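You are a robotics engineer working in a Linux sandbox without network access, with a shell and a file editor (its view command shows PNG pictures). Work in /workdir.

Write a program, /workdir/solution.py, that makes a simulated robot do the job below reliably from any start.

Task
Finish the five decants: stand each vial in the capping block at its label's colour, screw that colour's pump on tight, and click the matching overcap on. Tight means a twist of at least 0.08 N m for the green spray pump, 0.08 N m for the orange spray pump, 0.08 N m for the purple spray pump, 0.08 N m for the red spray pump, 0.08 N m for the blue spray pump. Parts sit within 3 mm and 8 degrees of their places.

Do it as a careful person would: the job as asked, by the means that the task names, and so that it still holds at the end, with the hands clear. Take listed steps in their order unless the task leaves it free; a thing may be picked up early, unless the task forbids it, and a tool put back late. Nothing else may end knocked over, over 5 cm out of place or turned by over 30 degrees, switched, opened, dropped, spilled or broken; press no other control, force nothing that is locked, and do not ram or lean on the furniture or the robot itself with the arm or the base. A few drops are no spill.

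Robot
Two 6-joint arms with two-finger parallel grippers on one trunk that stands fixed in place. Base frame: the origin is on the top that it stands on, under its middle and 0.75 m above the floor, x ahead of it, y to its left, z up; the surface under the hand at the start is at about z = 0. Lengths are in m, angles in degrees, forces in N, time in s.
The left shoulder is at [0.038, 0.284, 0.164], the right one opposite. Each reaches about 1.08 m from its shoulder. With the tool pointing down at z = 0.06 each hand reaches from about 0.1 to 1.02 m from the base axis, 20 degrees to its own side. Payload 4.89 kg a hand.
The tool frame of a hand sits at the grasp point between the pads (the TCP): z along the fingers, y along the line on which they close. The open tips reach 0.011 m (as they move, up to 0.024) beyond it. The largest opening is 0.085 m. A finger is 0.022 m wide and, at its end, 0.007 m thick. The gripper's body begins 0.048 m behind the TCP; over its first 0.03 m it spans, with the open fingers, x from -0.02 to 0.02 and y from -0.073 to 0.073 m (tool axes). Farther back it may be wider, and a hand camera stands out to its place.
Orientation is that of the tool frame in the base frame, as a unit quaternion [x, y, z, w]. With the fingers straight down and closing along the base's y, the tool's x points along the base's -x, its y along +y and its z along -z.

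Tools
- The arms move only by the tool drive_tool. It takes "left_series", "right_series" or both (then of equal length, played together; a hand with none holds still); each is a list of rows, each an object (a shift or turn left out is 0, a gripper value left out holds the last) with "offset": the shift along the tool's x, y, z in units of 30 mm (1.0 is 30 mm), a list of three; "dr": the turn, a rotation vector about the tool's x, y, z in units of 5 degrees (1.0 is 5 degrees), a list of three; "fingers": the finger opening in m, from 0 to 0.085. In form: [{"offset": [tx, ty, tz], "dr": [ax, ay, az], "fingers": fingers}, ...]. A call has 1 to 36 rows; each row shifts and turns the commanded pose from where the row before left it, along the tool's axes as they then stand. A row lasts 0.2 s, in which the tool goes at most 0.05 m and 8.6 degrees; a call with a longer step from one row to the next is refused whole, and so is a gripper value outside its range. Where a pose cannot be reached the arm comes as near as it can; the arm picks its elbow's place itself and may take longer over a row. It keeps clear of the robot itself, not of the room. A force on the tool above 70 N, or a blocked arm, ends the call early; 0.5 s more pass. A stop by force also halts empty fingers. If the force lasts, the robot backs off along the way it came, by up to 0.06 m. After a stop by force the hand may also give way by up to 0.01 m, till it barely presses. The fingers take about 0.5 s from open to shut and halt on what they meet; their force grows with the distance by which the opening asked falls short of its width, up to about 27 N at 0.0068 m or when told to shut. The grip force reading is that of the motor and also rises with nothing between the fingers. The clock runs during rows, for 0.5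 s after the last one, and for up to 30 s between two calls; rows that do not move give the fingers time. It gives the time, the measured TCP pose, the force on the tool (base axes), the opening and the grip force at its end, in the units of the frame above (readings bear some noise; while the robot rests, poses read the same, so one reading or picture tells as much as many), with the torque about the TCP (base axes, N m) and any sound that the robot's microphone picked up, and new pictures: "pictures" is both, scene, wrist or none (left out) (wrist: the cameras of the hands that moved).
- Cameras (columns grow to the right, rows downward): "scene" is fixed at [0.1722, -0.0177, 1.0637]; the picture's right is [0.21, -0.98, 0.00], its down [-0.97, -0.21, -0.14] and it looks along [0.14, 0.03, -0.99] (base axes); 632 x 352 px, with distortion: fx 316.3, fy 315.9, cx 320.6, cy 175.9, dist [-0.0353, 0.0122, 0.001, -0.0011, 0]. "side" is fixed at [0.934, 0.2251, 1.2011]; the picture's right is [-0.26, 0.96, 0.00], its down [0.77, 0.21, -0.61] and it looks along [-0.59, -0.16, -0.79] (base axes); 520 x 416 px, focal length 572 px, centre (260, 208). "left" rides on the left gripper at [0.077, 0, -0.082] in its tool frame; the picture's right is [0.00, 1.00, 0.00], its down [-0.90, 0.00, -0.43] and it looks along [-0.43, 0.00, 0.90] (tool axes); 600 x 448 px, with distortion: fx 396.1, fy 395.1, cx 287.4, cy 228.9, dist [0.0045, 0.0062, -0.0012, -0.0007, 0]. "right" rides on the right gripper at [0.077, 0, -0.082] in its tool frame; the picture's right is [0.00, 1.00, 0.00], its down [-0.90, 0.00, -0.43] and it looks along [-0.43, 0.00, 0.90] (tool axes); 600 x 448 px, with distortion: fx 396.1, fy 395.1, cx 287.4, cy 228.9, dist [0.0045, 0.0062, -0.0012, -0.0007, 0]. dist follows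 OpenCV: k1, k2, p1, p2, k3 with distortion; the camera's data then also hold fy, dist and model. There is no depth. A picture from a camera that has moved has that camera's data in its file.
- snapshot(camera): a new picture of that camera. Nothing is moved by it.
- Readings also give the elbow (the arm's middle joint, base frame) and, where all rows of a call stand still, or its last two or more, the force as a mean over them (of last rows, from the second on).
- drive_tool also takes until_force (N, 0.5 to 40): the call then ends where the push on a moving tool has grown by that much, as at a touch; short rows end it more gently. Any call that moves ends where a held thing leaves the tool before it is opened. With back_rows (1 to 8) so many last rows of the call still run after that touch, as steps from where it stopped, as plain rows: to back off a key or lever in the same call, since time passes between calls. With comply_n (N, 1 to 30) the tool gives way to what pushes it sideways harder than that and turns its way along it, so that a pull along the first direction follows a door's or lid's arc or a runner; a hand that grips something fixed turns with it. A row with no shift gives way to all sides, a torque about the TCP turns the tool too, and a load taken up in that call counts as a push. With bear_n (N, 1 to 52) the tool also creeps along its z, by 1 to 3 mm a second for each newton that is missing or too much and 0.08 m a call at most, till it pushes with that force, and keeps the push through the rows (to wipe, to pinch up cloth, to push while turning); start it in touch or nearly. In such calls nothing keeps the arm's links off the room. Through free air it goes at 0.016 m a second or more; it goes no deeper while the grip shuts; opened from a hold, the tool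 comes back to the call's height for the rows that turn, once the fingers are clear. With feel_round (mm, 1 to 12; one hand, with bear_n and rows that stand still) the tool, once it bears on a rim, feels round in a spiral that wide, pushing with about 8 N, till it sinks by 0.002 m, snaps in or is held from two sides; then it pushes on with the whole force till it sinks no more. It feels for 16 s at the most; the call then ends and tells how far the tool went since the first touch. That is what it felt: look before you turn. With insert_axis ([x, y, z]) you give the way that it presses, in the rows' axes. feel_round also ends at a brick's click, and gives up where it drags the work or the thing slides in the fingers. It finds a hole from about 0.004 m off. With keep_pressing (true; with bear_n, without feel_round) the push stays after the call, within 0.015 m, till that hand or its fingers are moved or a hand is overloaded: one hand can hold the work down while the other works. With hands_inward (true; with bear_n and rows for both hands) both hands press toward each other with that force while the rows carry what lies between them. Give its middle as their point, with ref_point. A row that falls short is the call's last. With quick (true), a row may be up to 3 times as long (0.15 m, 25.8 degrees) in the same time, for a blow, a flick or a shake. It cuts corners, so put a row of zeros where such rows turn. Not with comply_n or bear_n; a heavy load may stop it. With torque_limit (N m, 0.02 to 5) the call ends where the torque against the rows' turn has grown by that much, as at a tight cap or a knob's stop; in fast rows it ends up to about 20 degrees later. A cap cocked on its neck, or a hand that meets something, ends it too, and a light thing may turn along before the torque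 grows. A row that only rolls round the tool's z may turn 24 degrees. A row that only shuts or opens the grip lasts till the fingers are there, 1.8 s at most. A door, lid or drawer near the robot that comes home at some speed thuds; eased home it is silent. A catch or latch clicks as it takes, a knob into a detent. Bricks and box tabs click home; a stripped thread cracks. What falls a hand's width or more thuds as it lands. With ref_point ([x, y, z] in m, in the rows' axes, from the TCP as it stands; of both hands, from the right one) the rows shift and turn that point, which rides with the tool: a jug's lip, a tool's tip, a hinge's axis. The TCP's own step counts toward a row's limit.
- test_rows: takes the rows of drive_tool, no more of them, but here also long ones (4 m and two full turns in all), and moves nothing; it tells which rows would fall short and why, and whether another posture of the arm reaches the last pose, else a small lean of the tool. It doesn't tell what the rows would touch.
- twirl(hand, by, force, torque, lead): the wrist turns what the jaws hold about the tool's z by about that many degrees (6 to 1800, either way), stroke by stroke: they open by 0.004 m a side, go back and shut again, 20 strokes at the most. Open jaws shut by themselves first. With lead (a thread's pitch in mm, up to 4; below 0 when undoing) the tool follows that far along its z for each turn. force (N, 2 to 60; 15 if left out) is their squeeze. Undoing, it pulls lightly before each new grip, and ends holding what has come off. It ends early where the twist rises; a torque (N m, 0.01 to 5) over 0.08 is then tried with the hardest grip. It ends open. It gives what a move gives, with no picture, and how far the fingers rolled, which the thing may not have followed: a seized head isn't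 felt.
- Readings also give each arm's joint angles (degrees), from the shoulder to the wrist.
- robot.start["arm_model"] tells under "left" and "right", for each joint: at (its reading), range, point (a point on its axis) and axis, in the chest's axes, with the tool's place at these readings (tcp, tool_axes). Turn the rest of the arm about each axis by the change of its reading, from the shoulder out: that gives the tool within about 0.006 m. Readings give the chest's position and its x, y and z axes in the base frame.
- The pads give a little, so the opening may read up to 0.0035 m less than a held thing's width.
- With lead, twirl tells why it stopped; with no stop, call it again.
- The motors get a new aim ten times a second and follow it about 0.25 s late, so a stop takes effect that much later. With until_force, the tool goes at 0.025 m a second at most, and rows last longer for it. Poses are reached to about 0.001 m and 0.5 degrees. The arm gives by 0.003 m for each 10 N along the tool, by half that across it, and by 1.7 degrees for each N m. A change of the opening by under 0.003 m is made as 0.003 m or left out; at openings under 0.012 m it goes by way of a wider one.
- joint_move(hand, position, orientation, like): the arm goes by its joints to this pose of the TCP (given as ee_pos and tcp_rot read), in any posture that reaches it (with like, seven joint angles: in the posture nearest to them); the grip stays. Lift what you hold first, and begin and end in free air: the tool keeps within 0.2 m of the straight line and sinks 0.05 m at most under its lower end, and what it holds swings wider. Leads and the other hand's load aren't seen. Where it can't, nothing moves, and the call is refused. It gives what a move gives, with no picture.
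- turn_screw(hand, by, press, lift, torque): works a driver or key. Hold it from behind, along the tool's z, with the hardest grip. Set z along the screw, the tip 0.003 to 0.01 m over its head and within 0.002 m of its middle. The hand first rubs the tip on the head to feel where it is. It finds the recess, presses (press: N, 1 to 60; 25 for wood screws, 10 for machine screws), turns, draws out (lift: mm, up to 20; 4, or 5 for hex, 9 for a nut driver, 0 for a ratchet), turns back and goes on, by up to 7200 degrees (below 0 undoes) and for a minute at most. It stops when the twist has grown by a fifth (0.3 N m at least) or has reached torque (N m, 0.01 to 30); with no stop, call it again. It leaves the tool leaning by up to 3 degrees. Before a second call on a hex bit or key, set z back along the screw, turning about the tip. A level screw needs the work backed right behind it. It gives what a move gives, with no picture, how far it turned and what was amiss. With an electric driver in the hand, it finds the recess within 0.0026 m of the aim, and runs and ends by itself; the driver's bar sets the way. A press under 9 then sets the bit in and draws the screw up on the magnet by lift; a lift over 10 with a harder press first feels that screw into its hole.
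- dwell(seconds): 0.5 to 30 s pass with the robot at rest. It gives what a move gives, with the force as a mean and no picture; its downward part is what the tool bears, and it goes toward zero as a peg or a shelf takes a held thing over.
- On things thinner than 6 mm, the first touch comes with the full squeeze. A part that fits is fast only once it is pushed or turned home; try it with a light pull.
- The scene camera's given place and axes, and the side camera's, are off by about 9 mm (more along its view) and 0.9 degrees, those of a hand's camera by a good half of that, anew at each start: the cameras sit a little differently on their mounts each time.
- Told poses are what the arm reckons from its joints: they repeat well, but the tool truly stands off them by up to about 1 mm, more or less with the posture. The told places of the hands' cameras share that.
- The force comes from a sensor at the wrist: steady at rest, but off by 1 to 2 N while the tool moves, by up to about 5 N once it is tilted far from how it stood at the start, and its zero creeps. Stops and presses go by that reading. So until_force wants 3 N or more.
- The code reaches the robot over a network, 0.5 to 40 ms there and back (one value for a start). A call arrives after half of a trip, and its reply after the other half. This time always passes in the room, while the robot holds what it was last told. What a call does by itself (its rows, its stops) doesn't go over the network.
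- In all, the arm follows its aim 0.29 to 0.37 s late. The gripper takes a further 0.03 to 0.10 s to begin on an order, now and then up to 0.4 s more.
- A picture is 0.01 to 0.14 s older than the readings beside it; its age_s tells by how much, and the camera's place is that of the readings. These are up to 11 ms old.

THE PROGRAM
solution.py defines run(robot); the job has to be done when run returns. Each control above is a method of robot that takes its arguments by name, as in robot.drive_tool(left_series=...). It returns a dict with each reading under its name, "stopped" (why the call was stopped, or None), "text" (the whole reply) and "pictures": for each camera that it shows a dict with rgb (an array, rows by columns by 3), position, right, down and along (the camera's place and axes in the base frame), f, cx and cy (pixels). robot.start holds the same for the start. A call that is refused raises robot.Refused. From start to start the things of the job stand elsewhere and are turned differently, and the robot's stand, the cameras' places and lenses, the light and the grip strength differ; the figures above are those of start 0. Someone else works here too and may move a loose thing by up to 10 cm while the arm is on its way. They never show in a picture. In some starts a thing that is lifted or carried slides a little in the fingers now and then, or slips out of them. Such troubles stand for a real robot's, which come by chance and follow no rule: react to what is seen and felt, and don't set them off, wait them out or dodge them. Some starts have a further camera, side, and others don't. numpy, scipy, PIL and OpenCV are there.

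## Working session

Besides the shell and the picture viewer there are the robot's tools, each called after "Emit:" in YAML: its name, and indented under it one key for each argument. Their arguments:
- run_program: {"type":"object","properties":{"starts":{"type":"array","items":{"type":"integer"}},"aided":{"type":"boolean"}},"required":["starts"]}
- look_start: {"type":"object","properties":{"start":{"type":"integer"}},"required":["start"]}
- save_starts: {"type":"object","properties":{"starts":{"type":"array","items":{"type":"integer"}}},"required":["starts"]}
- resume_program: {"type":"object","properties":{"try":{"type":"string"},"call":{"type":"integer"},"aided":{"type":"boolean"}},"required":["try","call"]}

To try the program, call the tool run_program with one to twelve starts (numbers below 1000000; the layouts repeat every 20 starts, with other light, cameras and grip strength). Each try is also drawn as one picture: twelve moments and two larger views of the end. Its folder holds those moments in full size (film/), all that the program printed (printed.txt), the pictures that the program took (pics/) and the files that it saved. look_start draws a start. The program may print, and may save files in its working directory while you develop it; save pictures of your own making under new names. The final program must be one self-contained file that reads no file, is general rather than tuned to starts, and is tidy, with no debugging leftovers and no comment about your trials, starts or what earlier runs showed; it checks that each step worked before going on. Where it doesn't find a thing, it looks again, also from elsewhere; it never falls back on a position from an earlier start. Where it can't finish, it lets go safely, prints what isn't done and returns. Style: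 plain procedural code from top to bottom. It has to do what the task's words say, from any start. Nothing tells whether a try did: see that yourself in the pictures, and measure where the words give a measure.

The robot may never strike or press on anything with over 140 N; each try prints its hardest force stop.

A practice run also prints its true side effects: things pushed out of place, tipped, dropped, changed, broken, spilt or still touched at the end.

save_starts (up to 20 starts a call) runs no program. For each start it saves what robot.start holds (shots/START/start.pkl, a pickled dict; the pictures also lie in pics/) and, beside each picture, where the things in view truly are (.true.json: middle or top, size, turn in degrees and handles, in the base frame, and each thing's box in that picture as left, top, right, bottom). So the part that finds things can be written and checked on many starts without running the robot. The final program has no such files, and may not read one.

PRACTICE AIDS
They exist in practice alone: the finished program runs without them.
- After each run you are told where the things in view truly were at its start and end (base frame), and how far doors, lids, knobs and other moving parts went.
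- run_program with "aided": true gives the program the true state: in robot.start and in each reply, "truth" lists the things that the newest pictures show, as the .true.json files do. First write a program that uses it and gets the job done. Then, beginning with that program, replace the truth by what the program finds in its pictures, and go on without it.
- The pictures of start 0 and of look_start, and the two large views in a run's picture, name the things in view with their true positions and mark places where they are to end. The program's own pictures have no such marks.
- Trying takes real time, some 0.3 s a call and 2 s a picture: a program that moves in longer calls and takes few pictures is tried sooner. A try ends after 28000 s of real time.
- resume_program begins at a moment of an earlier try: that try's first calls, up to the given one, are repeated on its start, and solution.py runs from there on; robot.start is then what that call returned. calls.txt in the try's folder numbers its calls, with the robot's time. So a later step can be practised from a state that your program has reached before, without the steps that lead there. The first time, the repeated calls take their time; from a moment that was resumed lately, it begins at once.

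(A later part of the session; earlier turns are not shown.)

View /workdir/v/sc0.png

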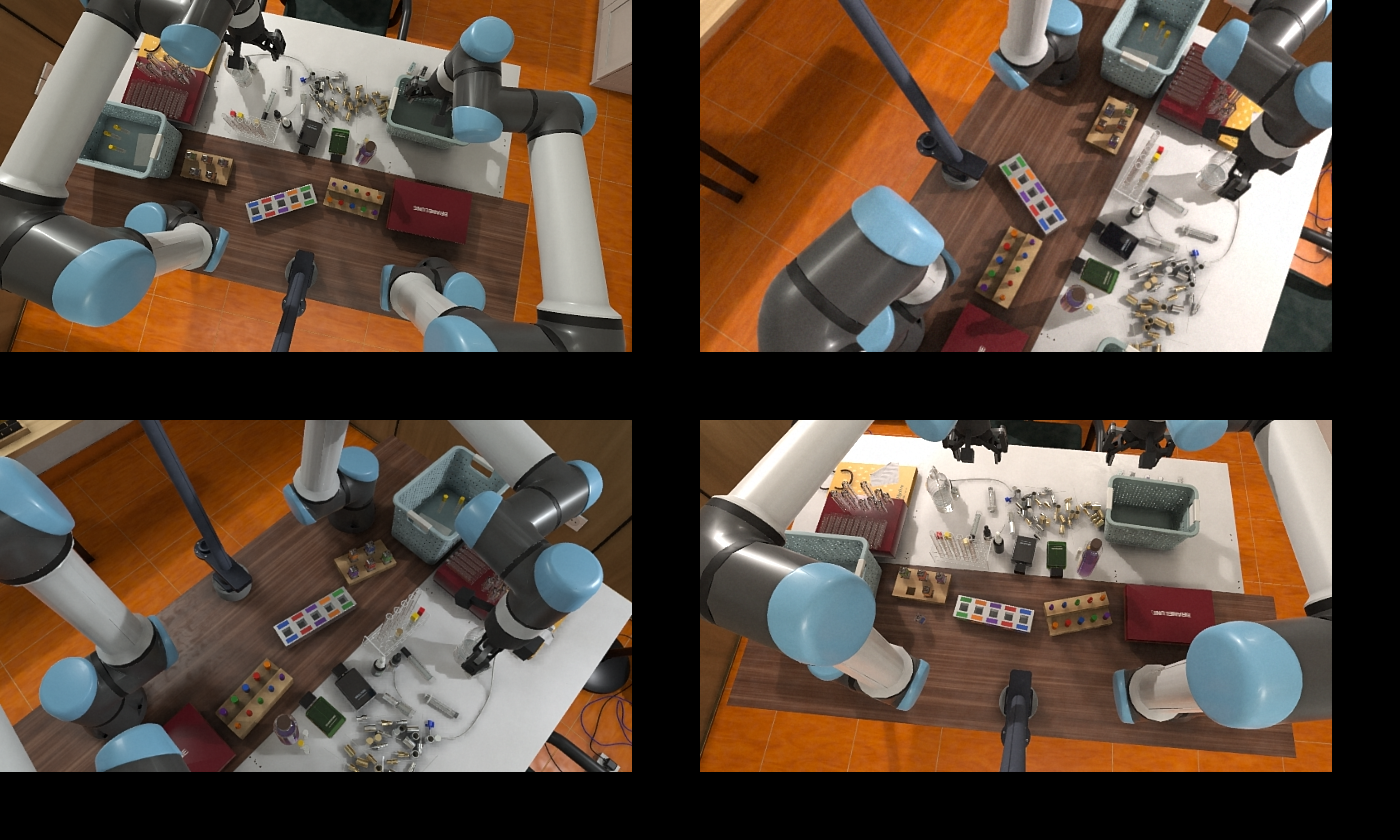

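```bash
cd /workdir; cat > common_truth.py <<'E'
import json,pickle
def truth(s):
    th={}
    for c in ['scene','side','left','right']:
        try: d=json.load(open(f'shots/{s}/pics/000_{c}.true.json'))
        except Exception as e: continue
        for t in d['things']: th[t['name']]=t
    return th
E
python3 -c "
from common_truth import *
import numpy as np
for s in range(20):
    th=truth(s)
    print(s,'B',th['capping block']['centre'][:2],th['capping block']['yaw'],' '.join(f\"{n[:3]}:{t['centre'][0]:.3f},{t['centre'][1]:.3f},{t['foot_top_z'][0]:.3f},{t['yaw']:.0f},{t['tilt']}\" for n,t in th.items() if 'vial' in n))
    odd=[(n,t['centre'],t['tilt']) for n,t in th.items() if ('pump' in n and t['foot_top_z'][0]!=0.008) or ('overcap' in n and t['foot_top_z'][0]!=0.02)]
    if odd: print('   odd',odd)
    print('    ',[n[:3] for n,t in sorted(th.items(),key=lambda kv:kv[1]['centre'][1]) if 'pump' in n],[n[:3] for n,t in sorted(th.items(),key=lambda kv:kv[1]['centre'][1]) if 'overcap' in n])
"
python3 -c "
from PIL import Image
import pickle,numpy as np,cv2
# rectified top views
def proj(p,P):
    d=P-np.array(p['position']); x=d@p['right'];y=d@p['down'];z=d@p['along']
    x=x/z;y=y/z
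    if 'dist' in p:
        k1,k2,p1,p2,k3=p['dist']; r2=x*x+y*y; f=1+k1*r2+k2*r2*r2
        x,y=x*f+2*p1*x*y+p2*(r2+2*x*x),y*f+p1*(r2+2*y*y)+2*p2*x*y
    return p['f']*x+p['cx'],p.get('fy',p['f'])*y+p['cy']
for k in range(0,20,10):
    rows=[]
    for s in range(k,k+10):
        st=pickle.load(open(f'shots/{s}/start.pkl','rb'))
        X,Y=np.meshgrid(np.arange(0.42,0.06,-0.0012),np.arange(0.55,-0.35,-0.0012),indexing='ij')
        P=np.stack([X,Y,0*X+0.025],-1)
        p=st['pictures']['scene']; u,v=proj(p,P)
        im=cv2.remap(p['rgb'],u.astype('f4'),v.astype('f4'),cv2.INTER_CUBIC)
        cv2.putText(im,str(s),(5,20),0,0.7,(255,255,0),2)
        rows.append(im)
    Image.fromarray(np.vstack([np.hstack(rows[i:i+2]) for i in range(0,10,2)])).save(f'v/top{k}.png')
"
```

```text
0 B [0.195, 0.111] 119.0 cit:0.280,0.434,0.006,-89,0 amb:0.233,0.352,0.006,-89,0 vio:0.281,0.326,0.006,-89,0 ced:0.281,0.380,0.006,-89,0 mar:0.232,0.406,0.006,-89,0
     ['ora', 'red', 'gre', 'blu', 'pur'] ['pur', 'gre', 'blu', 'red', 'ora']
1 B [0.193, 0.03] -28.0 cit:0.316,0.367,0.006,-90,0 amb:0.269,0.286,0.006,-90,0 vio:0.317,0.259,0.006,-90,0 ced:0.317,0.313,0.006,-90,0 mar:0.269,0.340,0.006,-90,0
     ['ora', 'red', 'gre', 'blu', 'pur'] ['pur', 'gre', 'blu', 'red', 'ora']
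2 B [0.236, 0.089] -102.0 cit:0.252,0.357,0.006,-108,0 amb:0.181,0.295,0.006,-108,0 vio:0.218,0.255,0.006,-108,0 ced:0.235,0.306,0.006,-108,0 mar:0.198,0.347,0.006,-108,0
     ['ora', 'red', 'gre', 'blu', 'pur'] ['pur', 'gre', 'blu', 'red', 'ora']
3 B [0.232, 0.091] -97.0 cit:0.331,0.363,0.006,-94,0 amb:0.278,0.285,0.006,-94,0 vio:0.324,0.255,0.006,-94,0 ced:0.328,0.309,0.006,-94,0 mar:0.198,0.294,0.000,63,0
     ['ora', 'red', 'gre', 'blu', 'pur'] ['pur', 'gre', 'blu', 'red', 'ora']
4 B [0.202, 0.043] -148.0 cit:0.309,0.393,0.000,-170,0 amb:0.197,0.267,0.006,-96,0 vio:0.242,0.235,0.006,-96,0 ced:0.248,0.289,0.006,-96,0 mar:0.203,0.321,0.006,-96,0
     ['ora', 'red', 'gre', 'blu', 'pur'] ['pur', 'gre', 'blu', 'red', 'ora']
5 B [0.215, 0.059] 157.0 cit:0.266,0.370,0.006,-65,0 amb:0.258,0.276,0.006,-65,0 vio:0.313,0.272,0.006,-65,0 ced:0.290,0.321,0.006,-65,0 mar:0.235,0.325,0.006,-65,0
     ['ora', 'red', 'gre', 'blu', 'pur'] ['pur', 'gre', 'blu', 'red', 'ora']
6 B [0.204, 0.115] 66.0 cit:0.281,0.393,0.006,-100,0 amb:0.219,0.322,0.006,-100,0 vio:0.262,0.287,0.006,-100,0 ced:0.271,0.340,0.006,-100,0 mar:0.229,0.375,0.006,-100,0
     ['ora', 'red', 'gre', 'blu', 'pur'] ['pur', 'gre', 'blu', 'red', 'ora']
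7 B [0.21, 0.045] 22.0 cit:0.293,0.371,0.006,-71,0 amb:0.275,0.278,0.006,-71,0 vio:0.329,0.269,0.006,-71,0 ced:0.311,0.320,0.006,-71,0 mar:0.257,0.329,0.006,-71,0
     ['ora', 'red', 'gre', 'blu', 'pur'] ['pur', 'gre', 'blu', 'red', 'ora']
8 B [0.197, 0.156] -160.0 cit:0.280,0.428,0.006,-71,0 amb:0.261,0.336,0.006,-71,0 vio:0.316,0.326,0.006,-71,0 ced:0.298,0.377,0.006,-71,0 mar:0.244,0.387,0.006,-71,0
     ['ora', 'red', 'gre', 'blu', 'pur'] ['pur', 'gre', 'blu', 'red', 'ora']
9 B [0.249, 0.062] 121.0 cit:0.292,0.339,0.006,-83,0 amb:0.254,0.252,0.006,-83,0 vio:0.305,0.232,0.006,-83,0 ced:0.299,0.285,0.006,-83,0 mar:0.247,0.306,0.006,-83,0
     ['ora', 'red', 'gre', 'blu', 'pur'] ['pur', 'gre', 'blu', 'red', 'ora']
10 B [0.247, 0.015] -127.0 cit:0.219,0.313,0.006,-72,0 amb:0.198,0.221,0.006,-72,0 vio:0.252,0.210,0.006,-72,0 ced:0.235,0.261,0.006,-72,0 mar:0.181,0.272,0.006,-72,0
     ['ora', 'red', 'gre', 'blu', 'pur'] ['pur', 'gre', 'blu', 'red', 'ora']
11 B [0.198, 0.081] 108.0 cit:0.269,0.368,0.006,-106,0 amb:0.200,0.303,0.006,-106,0 vio:0.239,0.264,0.006,-106,0 ced:0.254,0.316,0.006,-106,0 mar:0.215,0.355,0.006,-106,0
     ['ora', 'red', 'gre', 'blu', 'pur'] ['pur', 'gre', 'blu', 'red', 'ora']
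12 B [0.215, 0.101] 32.0 cit:0.243,0.384,0.006,-84,0 amb:0.204,0.298,0.006,-84,0 vio:0.254,0.276,0.006,-84,0 ced:0.248,0.330,0.006,-84,0 mar:0.198,0.352,0.006,-84,0
     ['ora', 'red', 'gre', 'blu', 'pur'] ['pur', 'gre', 'blu', 'red', 'ora']
13 B [0.22, 0.138] -73.0 cit:0.316,0.414,0.006,-107,0 amb:0.246,0.351,0.006,-107,0 vio:0.283,0.310,0.006,-107,0 ced:0.300,0.362,0.006,-107,0 mar:0.262,0.402,0.006,-107,0
     ['ora', 'red', 'gre', 'blu', 'pur'] ['pur', 'gre', 'blu', 'red', 'ora']
14 B [0.185, 0.183] -67.0 cit:0.291,0.464,0.006,-97,0 amb:0.234,0.390,0.006,-97,0 vio:0.278,0.357,0.006,-97,0 ced:0.285,0.411,0.006,-97,0 mar:0.240,0.443,0.006,-97,0
     ['ora', 'red', 'gre', 'blu', 'pur'] ['pur', 'gre', 'blu', 'red', 'ora']
15 B [0.207, 0.073] -80.0 cit:0.274,0.367,0.006,-102,0 amb:0.211,0.298,0.006,-102,0 vio:0.252,0.261,0.006,-102,0 ced:0.263,0.314,0.006,-102,0 mar:0.222,0.350,0.006,-102,0
     ['ora', 'red', 'gre', 'blu', 'pur'] ['pur', 'gre', 'blu', 'red', 'ora']
16 B [0.241, 0.077] -125.0 cit:0.298,0.370,0.006,-80,0 amb:0.265,0.282,0.006,-80,0 vio:0.317,0.264,0.006,-80,0 ced:0.307,0.317,0.006,-80,0 mar:0.255,0.335,0.006,-80,0
     ['ora', 'red', 'gre', 'blu', 'pur'] ['pur', 'gre', 'blu', 'red', 'ora']
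17 B [0.208, 0.072] -73.0 cit:0.317,0.354,0.006,-93,0 amb:0.196,0.267,0.000,-80,0 vio:0.311,0.247,0.006,-93,0 ced:0.314,0.300,0.006,-93,0 mar:0.267,0.330,0.006,-93,0
     ['ora', 'red', 'gre', 'blu', 'pur'] ['pur', 'gre', 'blu', 'red', 'ora']
18 B [0.238, 0.075] 9.0 cit:0.255,0.313,0.006,-101,0 amb:0.192,0.243,0.006,-101,0 vio:0.234,0.207,0.006,-101,0 ced:0.245,0.260,0.006,-101,0 mar:0.203,0.296,0.006,-101,0
     ['ora', 'red', 'gre', 'blu', 'pur'] ['pur', 'gre', 'blu', 'red', 'ora']
19 B [0.216, 0.038] -180.0 cit:0.277,0.248,0.006,-123,0 amb:0.193,0.207,0.006,-123,0 vio:0.218,0.158,0.006,-123,0 ced:0.248,0.203,0.006,-123,0 mar:0.222,0.252,0.006,-123,0
     ['ora', 'red', 'gre', 'blu', 'pur'] ['pur', 'gre', 'blu', 'red', 'ora']
```

View /workdir/v/top0.png

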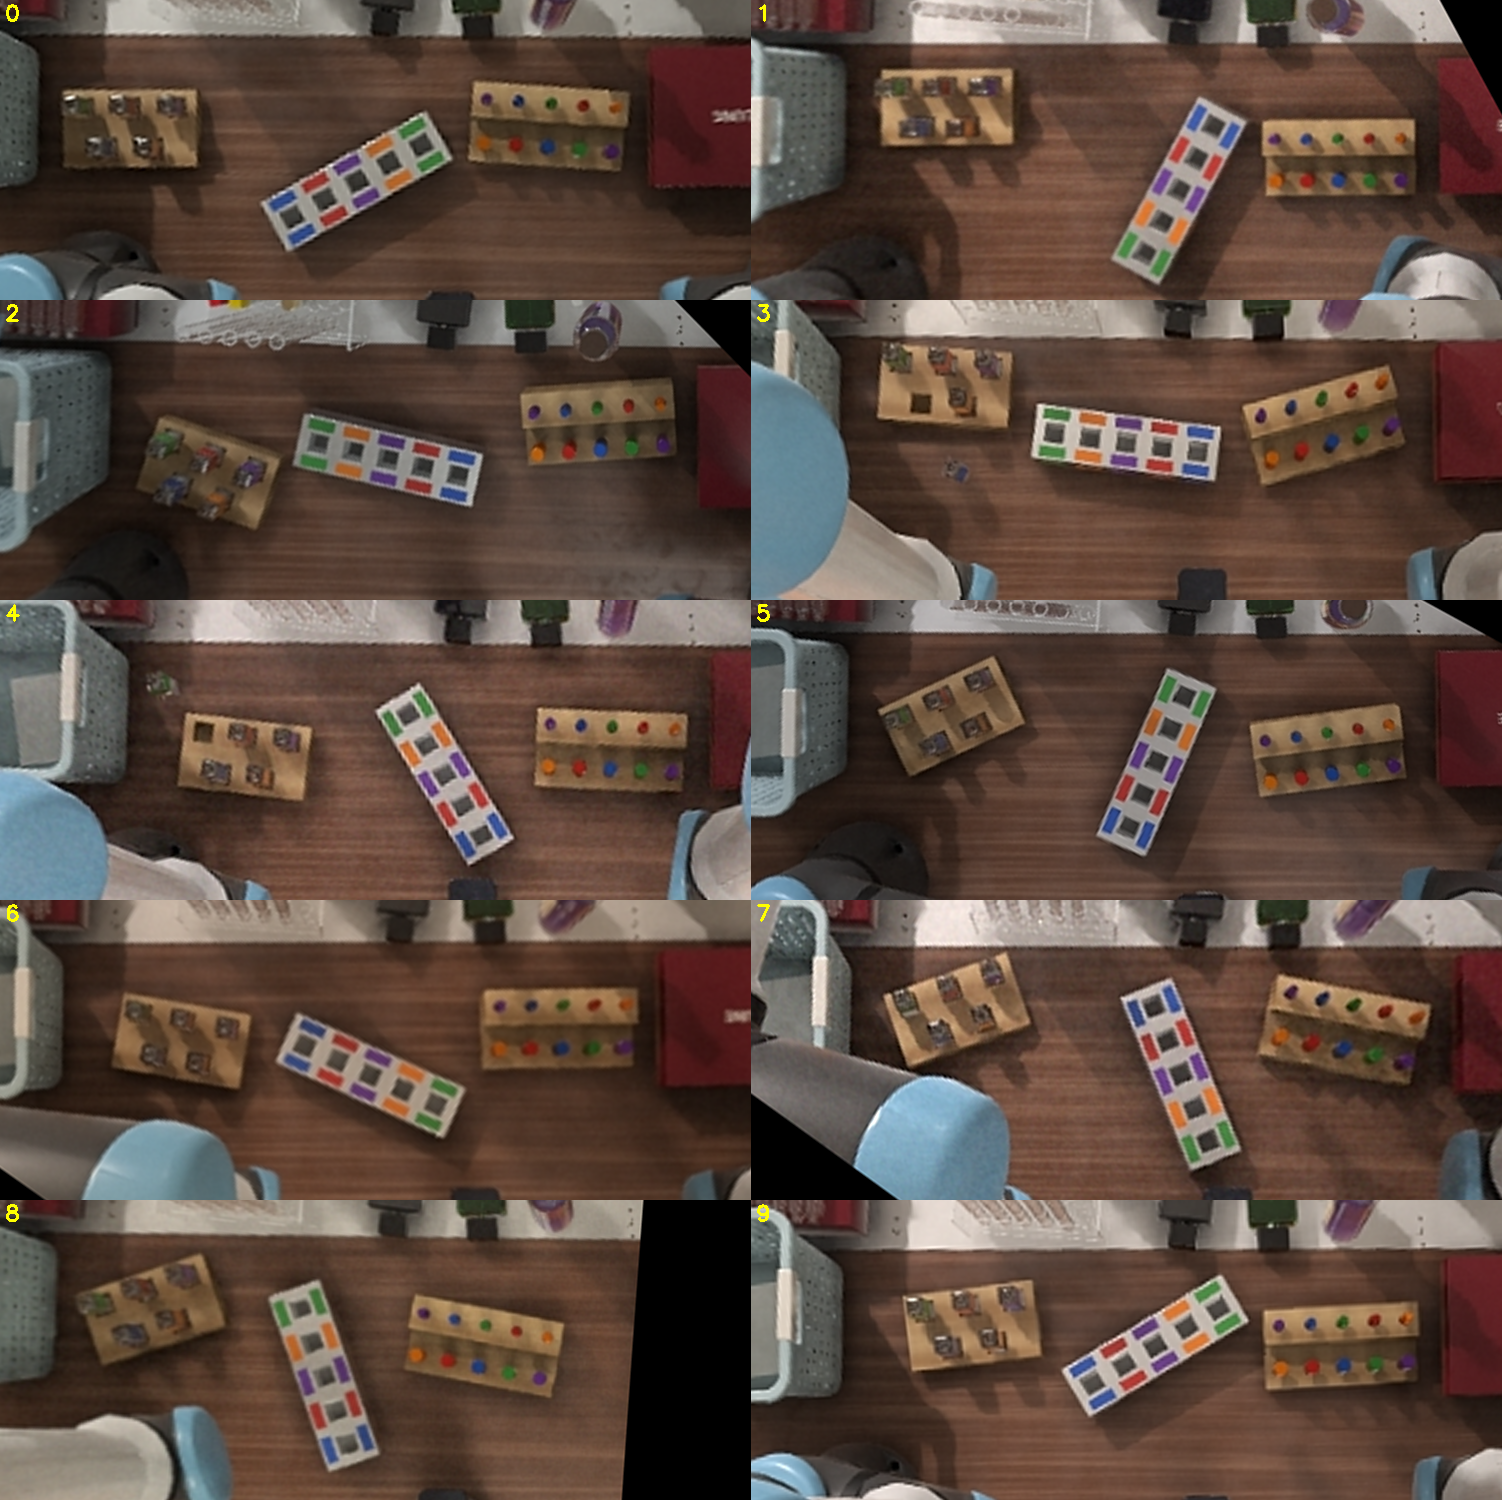

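View /workdir/v/top10.png

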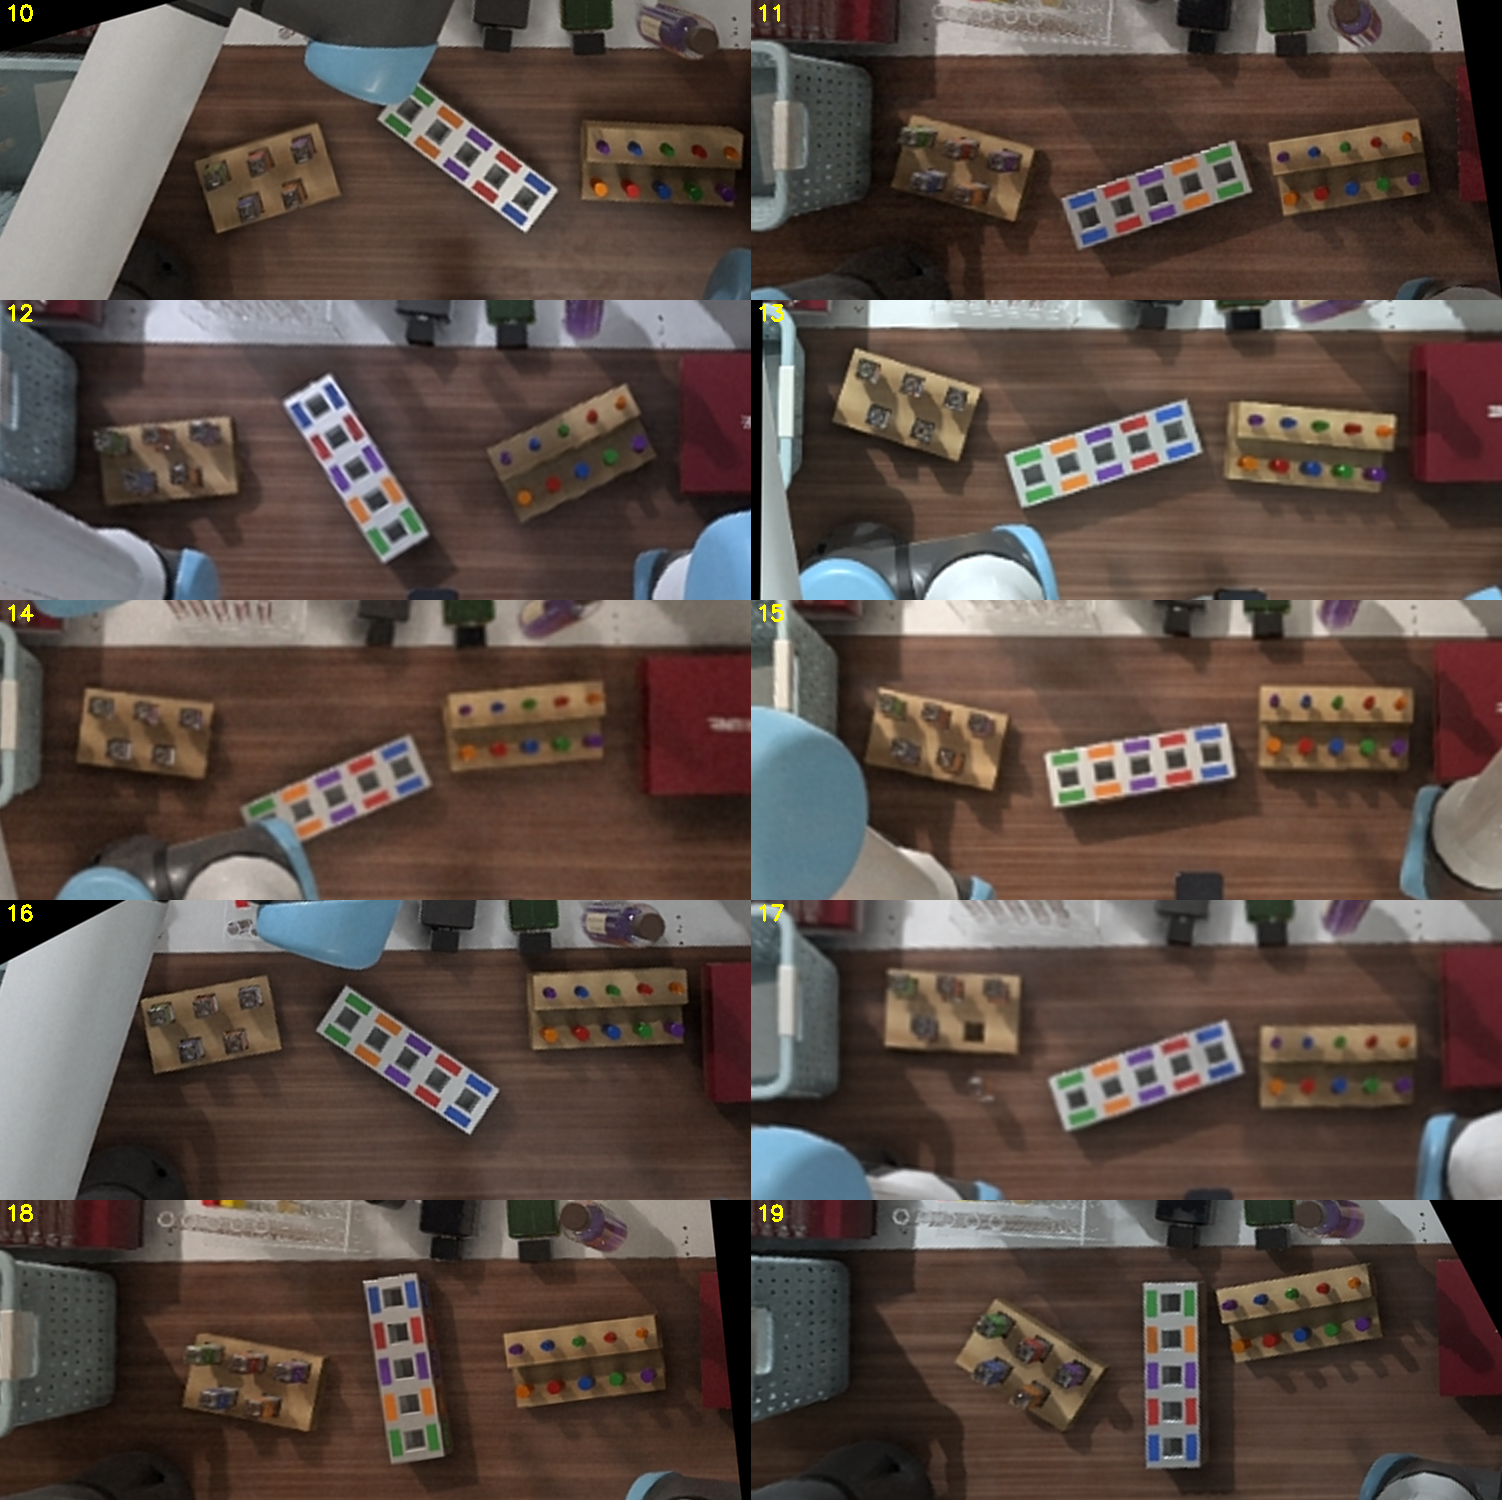

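```bash
cd /workdir; cat > solution.py <<'E'
import numpy as np, pickle
from scipy.spatial.transform import Rotation as Rot
def R_of(yaw,tilt=0):
    # tool x points along base direction yaw (deg); camera on +x side
    R=Rot.from_euler('z',yaw,degrees=True)*Rot.from_euler('x',180,degrees=True)*Rot.from_euler('y',tilt,degrees=True)
    return R
def run(robot):
    st={'r':robot.start}
    def rows(h,p,R,f=None):
        r=st['r']; p0=np.array(r[h+'_ee_pos']); R0=Rot.from_quat(r[h+'_tcp_rot'])
        rv=(R0.inv()*R).as_rotvec(); n=int(max(1,np.ceil(np.linalg.norm(p-p0)/0.04),np.ceil(np.degrees(np.linalg.norm(rv))/8)))
        out=[]
        for i in range(n):
            Ri=R0*Rot.from_rotvec(rv*i/n)
            row={'offset':list(Ri.inv().apply((p-p0)/n)/0.03),'dr':list(np.degrees(rv)/n/5)}
            if f is not None: row['fingers']=f
            out.append(row)
        return out
    def go(h,p,R,f=None,pic='wrist'):
        r=robot.drive_tool(**{h+'_series':rows(h,np.array(p),R,f)},pictures=pic); st['r']=r
        print(h,p,'->',r['text']); return r
    r=go('left',[0.32,0.38,0.2],R_of(180))
    print({k:type(v) for k,v in r.items()})
    go('left',[0.29,0.38,0.10],R_of(180))
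    go('left',[0.34,0.38,0.07],R_of(180,-20))
    go('left',[0.32,0.38,0.2],R_of(180))
    go('left',[0.29,0.11,0.2],R_of(180))
    go('left',[0.22,0.11,0.09],R_of(180))
    go('left',[0.32,0.38,0.2],R_of(180))
    go('right',[0.34,-0.11,0.2],R_of(180))
    go('right',[0.30,-0.11,0.10],R_of(180))
    go('right',[0.285,-0.113,0.09],R_of(180),f=0.03)
    go('right',[0.285,-0.113,0.15],R_of(180),f=0.0,pic='both')
    print(robot.test_rows(right_series=[{'offset':[3,8,0],'dr':[0,0,20]}])['text'])
E
```

```text
(no output)
```

Emit:
run_program:
  starts: [0]
  aided: true

```text
start 0: the program ran to its end; ended at 17 s after 12 calls; force stops 0; side effects: none; picture: runs/002_start0/film.png
truly, at the start (base frame, m): capping block middle [0.195, 0.111, 0.016], turned 119.0 degrees; citrus decant vial middle [0.28, 0.434, 0.034], turned -89.0 degrees; amber decant vial middle [0.233, 0.352, 0.034], turned -89.0 degrees; violet decant vial middle [0.281, 0.326, 0.034], turned -89.0 degrees; cedar decant vial middle [0.281, 0.38, 0.034], turned -89.0 degrees; marine decant vial middle [0.232, 0.406, 0.034], turned -89.0 degrees; green spray pump middle [0.285, -0.113, 0.036], turned -94.0 degrees; green overcap middle [0.233, -0.147, 0.034], turned -94.0 degrees; orange spray pump middle [0.28, -0.187, 0.036], turned -94.0 degrees; orange overcap middle [0.24, -0.036, 0.034], turned -94.0 degrees; purple spray pump middle [0.289, -0.039, 0.036], turned -94.0 degrees; purple overcap middle [0.23, -0.184, 0.034], turned -94.0 degrees; red spray pump middle [0.282, -0.15, 0.036], turned -94.0 degrees; red overcap middle [0.237, -0.073, 0.034], turned -94.0 degrees; blue spray pump middle [0.287, -0.076, 0.036], turned -94.0 degrees; blue overcap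 middle [0.235, -0.11, 0.034], turned -94.0 degrees
truly, at the end (base frame, m): capping block middle [0.195, 0.111, 0.016], turned 119.0 degrees; citrus decant vial middle [0.28, 0.434, 0.034], turned -89.0 degrees; amber decant vial middle [0.233, 0.352, 0.034], turned -89.0 degrees; violet decant vial middle [0.281, 0.326, 0.034], turned -89.0 degrees; cedar decant vial middle [0.281, 0.38, 0.034], turned -89.0 degrees; marine decant vial middle [0.232, 0.406, 0.034], turned -89.0 degrees; green spray pump middle [0.285, -0.113, 0.036], turned -94.0 degrees; green overcap middle [0.233, -0.147, 0.034], turned -94.0 degrees; orange spray pump middle [0.28, -0.187, 0.036], turned -94.0 degrees; orange overcap middle [0.24, -0.036, 0.034], turned -94.0 degrees; purple spray pump middle [0.289, -0.039, 0.036], turned -94.0 degrees; purple overcap middle [0.23, -0.184, 0.034], turned -94.0 degrees; red spray pump middle [0.282, -0.15, 0.036], turned -94.0 degrees; red overcap middle [0.237, -0.073, 0.034], turned -94.0 degrees; blue spray pump middle [0.287, -0.076, 0.036], turned -94.0 degrees; blue overcap middle [0.235, -0.11, 0.034], turned -94.0 degrees
: [[1.0, 0.0, 0.0], [0.0, 1.0, 0.0], [0.0, 0.0, 1.0]]
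right [0.3, -0.11, 0.1] -> clock: 14.6
left_ee_pos: [0.3199, 0.3795, 0.2011]
left_tcp_rot: [-0.001, 1.0, 0.0, 0.002]
left_ft_force: [0.2, -0.6, 0.3]
left_wrist_torque: [0.08, 0.03, -0.01]
left_grip_width: 0.0853
left_gripper_force: 0.2
left_joint angles: [-21.9, -38.2, 0.0, 136.3, 98.3, 89.9, -21.8]
left_elbow: [-0.1812, 0.3161, 0.498]
right_ee_pos: [0.2998, -0.11, 0.1001]
right_tcp_rot: [0.0, 1.0, 0.0, 0.0]
right_ft_force: [-0.5, -1.0, 0.4]
right_wrist_torque: [0.16, -0.05, 0.0]
right_grip_width: 0.0853
right_gripper_force: 0.1
right_joint angles: [32.3, -5.1, 0.0, 133.7, 128.6, 90.0, 32.3]
right_elbow: [0.0252, -0.4341, 0.5871]
right joints allow a turn about the tool's z of: [140.0, -200.0]
chest position: [0.0001, -0.0, 0.164]
chest axes: [[1.0, 0.0, 0.0], [0.0, 1.0, 0.0], [0.0, 0.0, 1.0]]
right [0.285, -0.113, 0.09] -> clock: 15.9
left_ee_pos: [0.3199, 0.3795, 0.2011]
left_tcp_rot: [-0.001, 1.0, 0.0, 0.002]
left_ft_force: [0.3, -0.4, 0.3]
left_wrist_torque: [0.05, 0.04, -0.02]
left_grip_width: 0.0853
left_gripper_force: 0.1
left_joint angles: [-21.9, -38.2, 0.0, 136.3, 98.3, 89.9, -21.8]
left_elbow: [-0.1812, 0.3161, 0.498]
right_ee_pos: [0.286, -0.113, 0.0901]
right_tcp_rot: [0.0, 1.0, 0.0, 0.0]
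right_ft_force: [-0.3, -0.4, 0.7]
right_wrist_torque: [0.08, -0.04, 0.01]
right_grip_width: 0.03
right_gripper_force: 0.0
right_joint angles: [33.1, -5.5, 0.0, 136.1, 130.5, 90.0, 33.1]
right_elbow: [0.0221, -0.4368, 0.5871]
right joints allow a turn about the tool's z of: [140.0, -200.0]
chest position: [0.0001, -0.0, 0.164]
chest axes: [[1.0, 0.0, 0.0], [0.0, 1.0, 0.0], [0.0, 0.0, 1.0]]
right [0.285, -0.113, 0.15] -> clock: 17.0
left_ee_pos: [0.3199, 0.3795, 0.2011]
left_tcp_rot: [-0.001, 1.0, 0.0, 0.002]
left_ft_force: [0.2, -0.8, 0.1]
left_wrist_torque: [0.1, 0.02, -0.01]
left_grip_width: 0.0853
left_gripper_force: 0.0
left_joint angles: [-21.9, -38.2, 0.0, 136.3, 98.3, 89.9, -21.8]
left_elbow: [-0.1812, 0.3161, 0.498]
right_ee_pos: [0.2839, -0.1134, 0.1503]
right_tcp_rot: [0.0, 1.0, 0.001, 0.0]
right_ft_force: [-0.2, -0.9, -0.4]
right_wrist_torque: [0.14, -0.02, 0.01]
right_grip_width: 0.0
right_gripper_force: 20.9
right_joint angles: [33.2, -12.1, 0.0, 130.7, 118.6, 90.0, 33.2]
right_elbow: [-0.0188, -0.463, 0.58]
right joints allow a turn about the tool's z of: [140.0, -200.0]
chest position: [0.0001, -0.0, 0.164]
chest axes: [[1.0, 0.0, 0.0], [0.0, 1.0, 0.0], [0.0, 0.0, 1.0]]
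every row is in reach
```

```bash
cd /workdir; ls runs/002_start0 runs/002_start0/pics; cat runs/002_start0/calls.txt | cut -c1-200; head -30 runs/002_start0/printed.txt; grep -n "_ee_pos\|_tcp_rot\|allow" runs/002_start0/printed.txt | grep left
```

```text
runs/002_start0:
calls.txt
film
film.png
pics
printed.txt
solution.py

runs/002_start0/pics:
000_left.json
000_left.png
000_right.json
000_right.png
000_scene.json
000_scene.png
000_side.json
000_side.png
001_left.json
001_left.png
002_left.json
002_left.png
003_left.json
003_left.png
004_left.json
004_left.png
006_left.json
006_left.png
007_left.json
007_left.png
008_left.json
008_left.png
010_right.json
010_right.png
011_right.json
011_right.png
012_right.json
012_right.png
013_right.json
013_right.png
013_scene.json
013_scene.png
1 2.3 s drive_tool
2 3.5 s drive_tool
3 4.5 s drive_tool
4 5.7 s drive_tool
5 7.9 s drive_tool
6 9.3 s drive_tool
7 11.5 s drive_tool
8 13.3 s drive_tool
9 14.6 s drive_tool
10 15.9 s drive_tool
11 17.0 s drive_tool
12 17.0 s test_rows
left [0.32, 0.38, 0.2] -> clock: 2.3
left_ee_pos: [0.32, 0.3797, 0.2]
left_tcp_rot: [0.0, 1.0, -0.002, 0.002]
left_ft_force: [0.2, 0.4, 0.4]
left_wrist_torque: [-0.05, 0.04, -0.01]
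left_grip_width: 0.0853
left_gripper_force: 0.0
left_joint angles: [-22.1, -38.1, 0.0, 136.4, 98.3, 89.8, -22.1]
left_elbow: [-0.1811, 0.3149, 0.498]
right_ee_pos: [0.5144, -0.2236, 0.2873]
right_tcp_rot: [0.0, 1.0, 0.0, 0.0]
right_ft_force: [0.1, -0.1, -0.1]
right_wrist_torque: [0.01, 0.02, 0.0]
right_grip_width: 0.0853
right_gripper_force: 0.1
right_joint angles: [7.6, -1.5, 0.0, 100.2, 98.7, 89.9, 7.6]
right_elbow: [0.048, -0.415, 0.589]
left joints allow a turn about the tool's z of: [150.0, -190.0]
chest position: [0.0001, -0.0, 0.164]
chest axes: [[1.0, 0.0001, 0.0], [-0.0001, 1.0, 0.0], [0.0, 0.0, 1.0]]
{'stopped': <class 'NoneType'>, 'text': <class 'str'>, 'clock': <class 'float'>, 'left_ee_pos': <class 'list'>, 'left_tcp_rot': <class 'list'>, 'left_ft_force': <class 'list'>, 'left_wrist_torque': <class 'list'>, 'left_grip_width': <class 'float'>, 'left_gripper_force': <class 'float'>, 'left_joint angles': <class 'list'>, 'left_elbow': <class 'list'>, 'right_ee_pos': <class 'list'>, 'right_tcp_rot': <class 'list'>, 'right_ft_force': <class 'list'>, 'right_wrist_torque': <class 'list'>, 'right_grip_width': <class 'float'>, 'right_gripper_force': <class 'float'>, 'right_joint angles': <class 'list'>, 'right_elbow': <class 'list'>, "left joints allow a turn about the tool's z of": <class 'list'>, 'chest position': <class 'list'>, 'chest axes': <class 'list'>, 'truth': <class 'list'>, 'pictures': <class 'dict'>}
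left [0.29, 0.38, 0.1] -> clock: 3.5
left_ee_pos: [0.2893, 0.3804, 0.1012]
left_tcp_rot: [0.0, 1.0, 0.003, -0.004]
left_ft_force: [0.4, 0.2, 0.2]
left_wrist_torque: [-0.03, 0.05, 0.02]
left_grip_width: 0.0853
left_gripper_force: 0.1
left_joint angles: [-24.8, -39.5, 0.0, 151.8, 112.1, 90.4, -24.9]
left_elbow: [-0.182, 0.3001, 0.4919]
2:left_ee_pos: [0.32, 0.3797, 0.2]
3:left_tcp_rot: [0.0, 1.0, -0.002, 0.002]
18:left joints allow a turn about the tool's z of: [150.0, -190.0]
21:{'stopped': <class 'NoneType'>, 'text': <class 'str'>, 'clock': <class 'float'>, 'left_ee_pos': <class 'list'>, 'left_tcp_rot': <class 'list'>, 'left_ft_force': <class 'list'>, 'left_wrist_torque': <class 'list'>, 'left_grip_width': <class 'float'>, 'left_gripper_force': <class 'float'>, 'left_joint angles': <class 'list'>, 'left_elbow': <class 'list'>, 'right_ee_pos': <class 'list'>, 'right_tcp_rot': <class 'list'>, 'right_ft_force': <class 'list'>, 'right_wrist_torque': <class 'list'>, 'right_grip_width': <class 'float'>, 'right_gripper_force': <class 'float'>, 'right_joint angles': <class 'list'>, 'right_elbow': <class 'list'>, "left joints allow a turn about the tool's z of": <class 'list'>, 'chest position': <class 'list'>, 'chest axes': <class 'list'>, 'truth': <class 'list'>, 'pictures': <class 'dict'>}
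23:left_ee_pos: [0.2893, 0.3804, 0.1012]
24:left_tcp_rot: [0.0, 1.0, 0.003, -0.004]
39:left joints allow a turn about the tool's z of: [150.0, -200.0]
43:left_ee_pos: [0.3182, 0.3804, 0.0829]
44:left_tcp_rot: [0.001, 0.995, 0.0, 0.096]
60:left joints allow a turn about the tool's z of: [140.0, -200.0]
64:left_ee_pos: [0.3195, 0.38, 0.2002]
65:left_tcp_rot: [-0.001, 1.0, 0.001, 0.005]
80:left joints allow a turn about the tool's z of: [150.0, -190.0]
84:left_ee_pos: [0.2894, 0.11, 0.2001]
85:left_tcp_rot: [-0.002, 1.0, 0.001, -0.002]
100:left joints allow a turn about the tool's z of: [200.0, -140.0]
104:left_ee_pos: [0.2198, 0.1094, 0.0902]
105:left_tcp_rot: [0.002, 1.0, -0.003, -0.002]
120:left joints allow a turn about the tool's z of: [210.0, -130.0]
124:left_ee_pos: [0.3199, 0.3796, 0.2011]
125:left_tcp_rot: [-0.001, 1.0, -0.002, 0.002]
140:left joints allow a turn about the tool's z of: [150.0, -190.0]
144:left_ee_pos: [0.3199, 0.3795, 0.2011]
145:left_tcp_rot: [-0.001, 1.0, 0.0, 0.002]
164:left_ee_pos: [0.3199, 0.3795, 0.2011]
165:left_tcp_rot: [-0.001, 1.0, 0.0, 0.002]
184:left_ee_pos: [0.3199, 0.3795, 0.2011]
185:left_tcp_rot: [-0.001, 1.0, 0.0, 0.002]
204:left_ee_pos: [0.3199, 0.3795, 0.2011]
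205:left_tcp_rot: [-0.001, 1.0, 0.0, 0.002]
```

View /workdir/runs/002_start0/film.png

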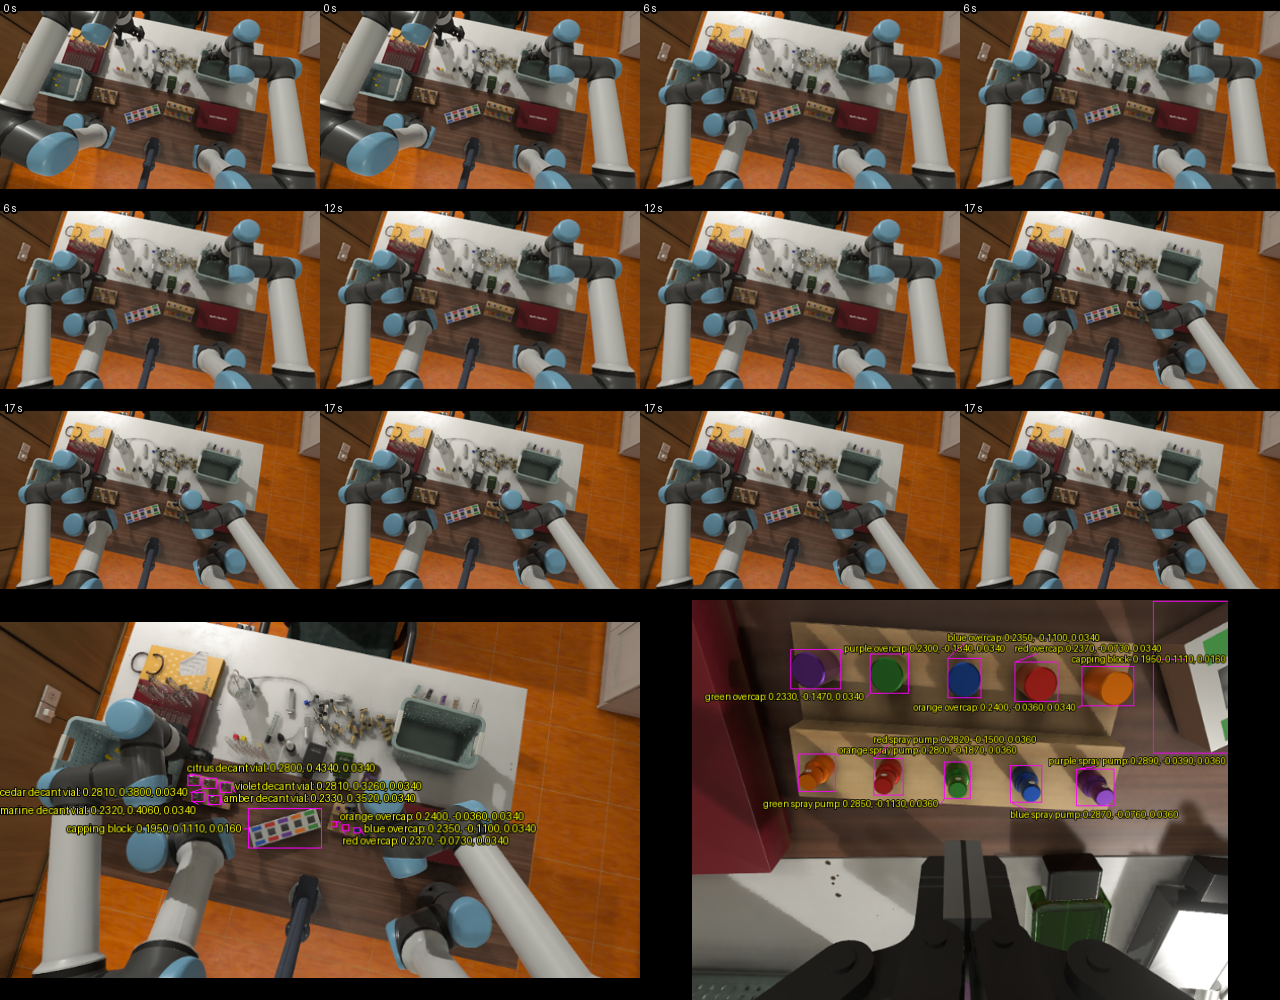

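```bash
cd /workdir; cat > mont.py <<'E'
import sys
from PIL import Image, ImageDraw
# mont.py out cols scale [crop l,t,r,b|-] files...
out,cols,sc,crop=sys.argv[1],int(sys.argv[2]),float(sys.argv[3]),sys.argv[4]
fs=sys.argv[5:]
ims=[]
for f in fs:
    im=Image.open(f).convert('RGB')
    if crop!='-': im=im.crop(tuple(map(int,crop.split(','))))
    im=im.resize((int(im.width*sc),int(im.height*sc)),Image.BICUBIC)
    ImageDraw.Draw(im).text((3,3),f.replace('runs/','').replace('pics/','')[-34:],fill=(255,255,0))
    ims.append(im)
w=max(i.width for i in ims);h=max(i.height for i in ims)
W=Image.new('RGB',(w*cols,h*((len(ims)+cols-1)//cols)))
for k,im in enumerate(ims): W.paste(im,((k%cols)*w,(k//cols)*h))
W.save(out)
E
P=runs/002_start0/pics; python3 mont.py v/a.png 2 1.4 - $P/001_left.png $P/002_left.png $P/003_left.png $P/006_left.png;  python3 mont.py v/b.png 2 1.4 - $P/007_left.png $P/010_right.png $P/011_right.png $P/012_right.png
```

```text
(no output)
```

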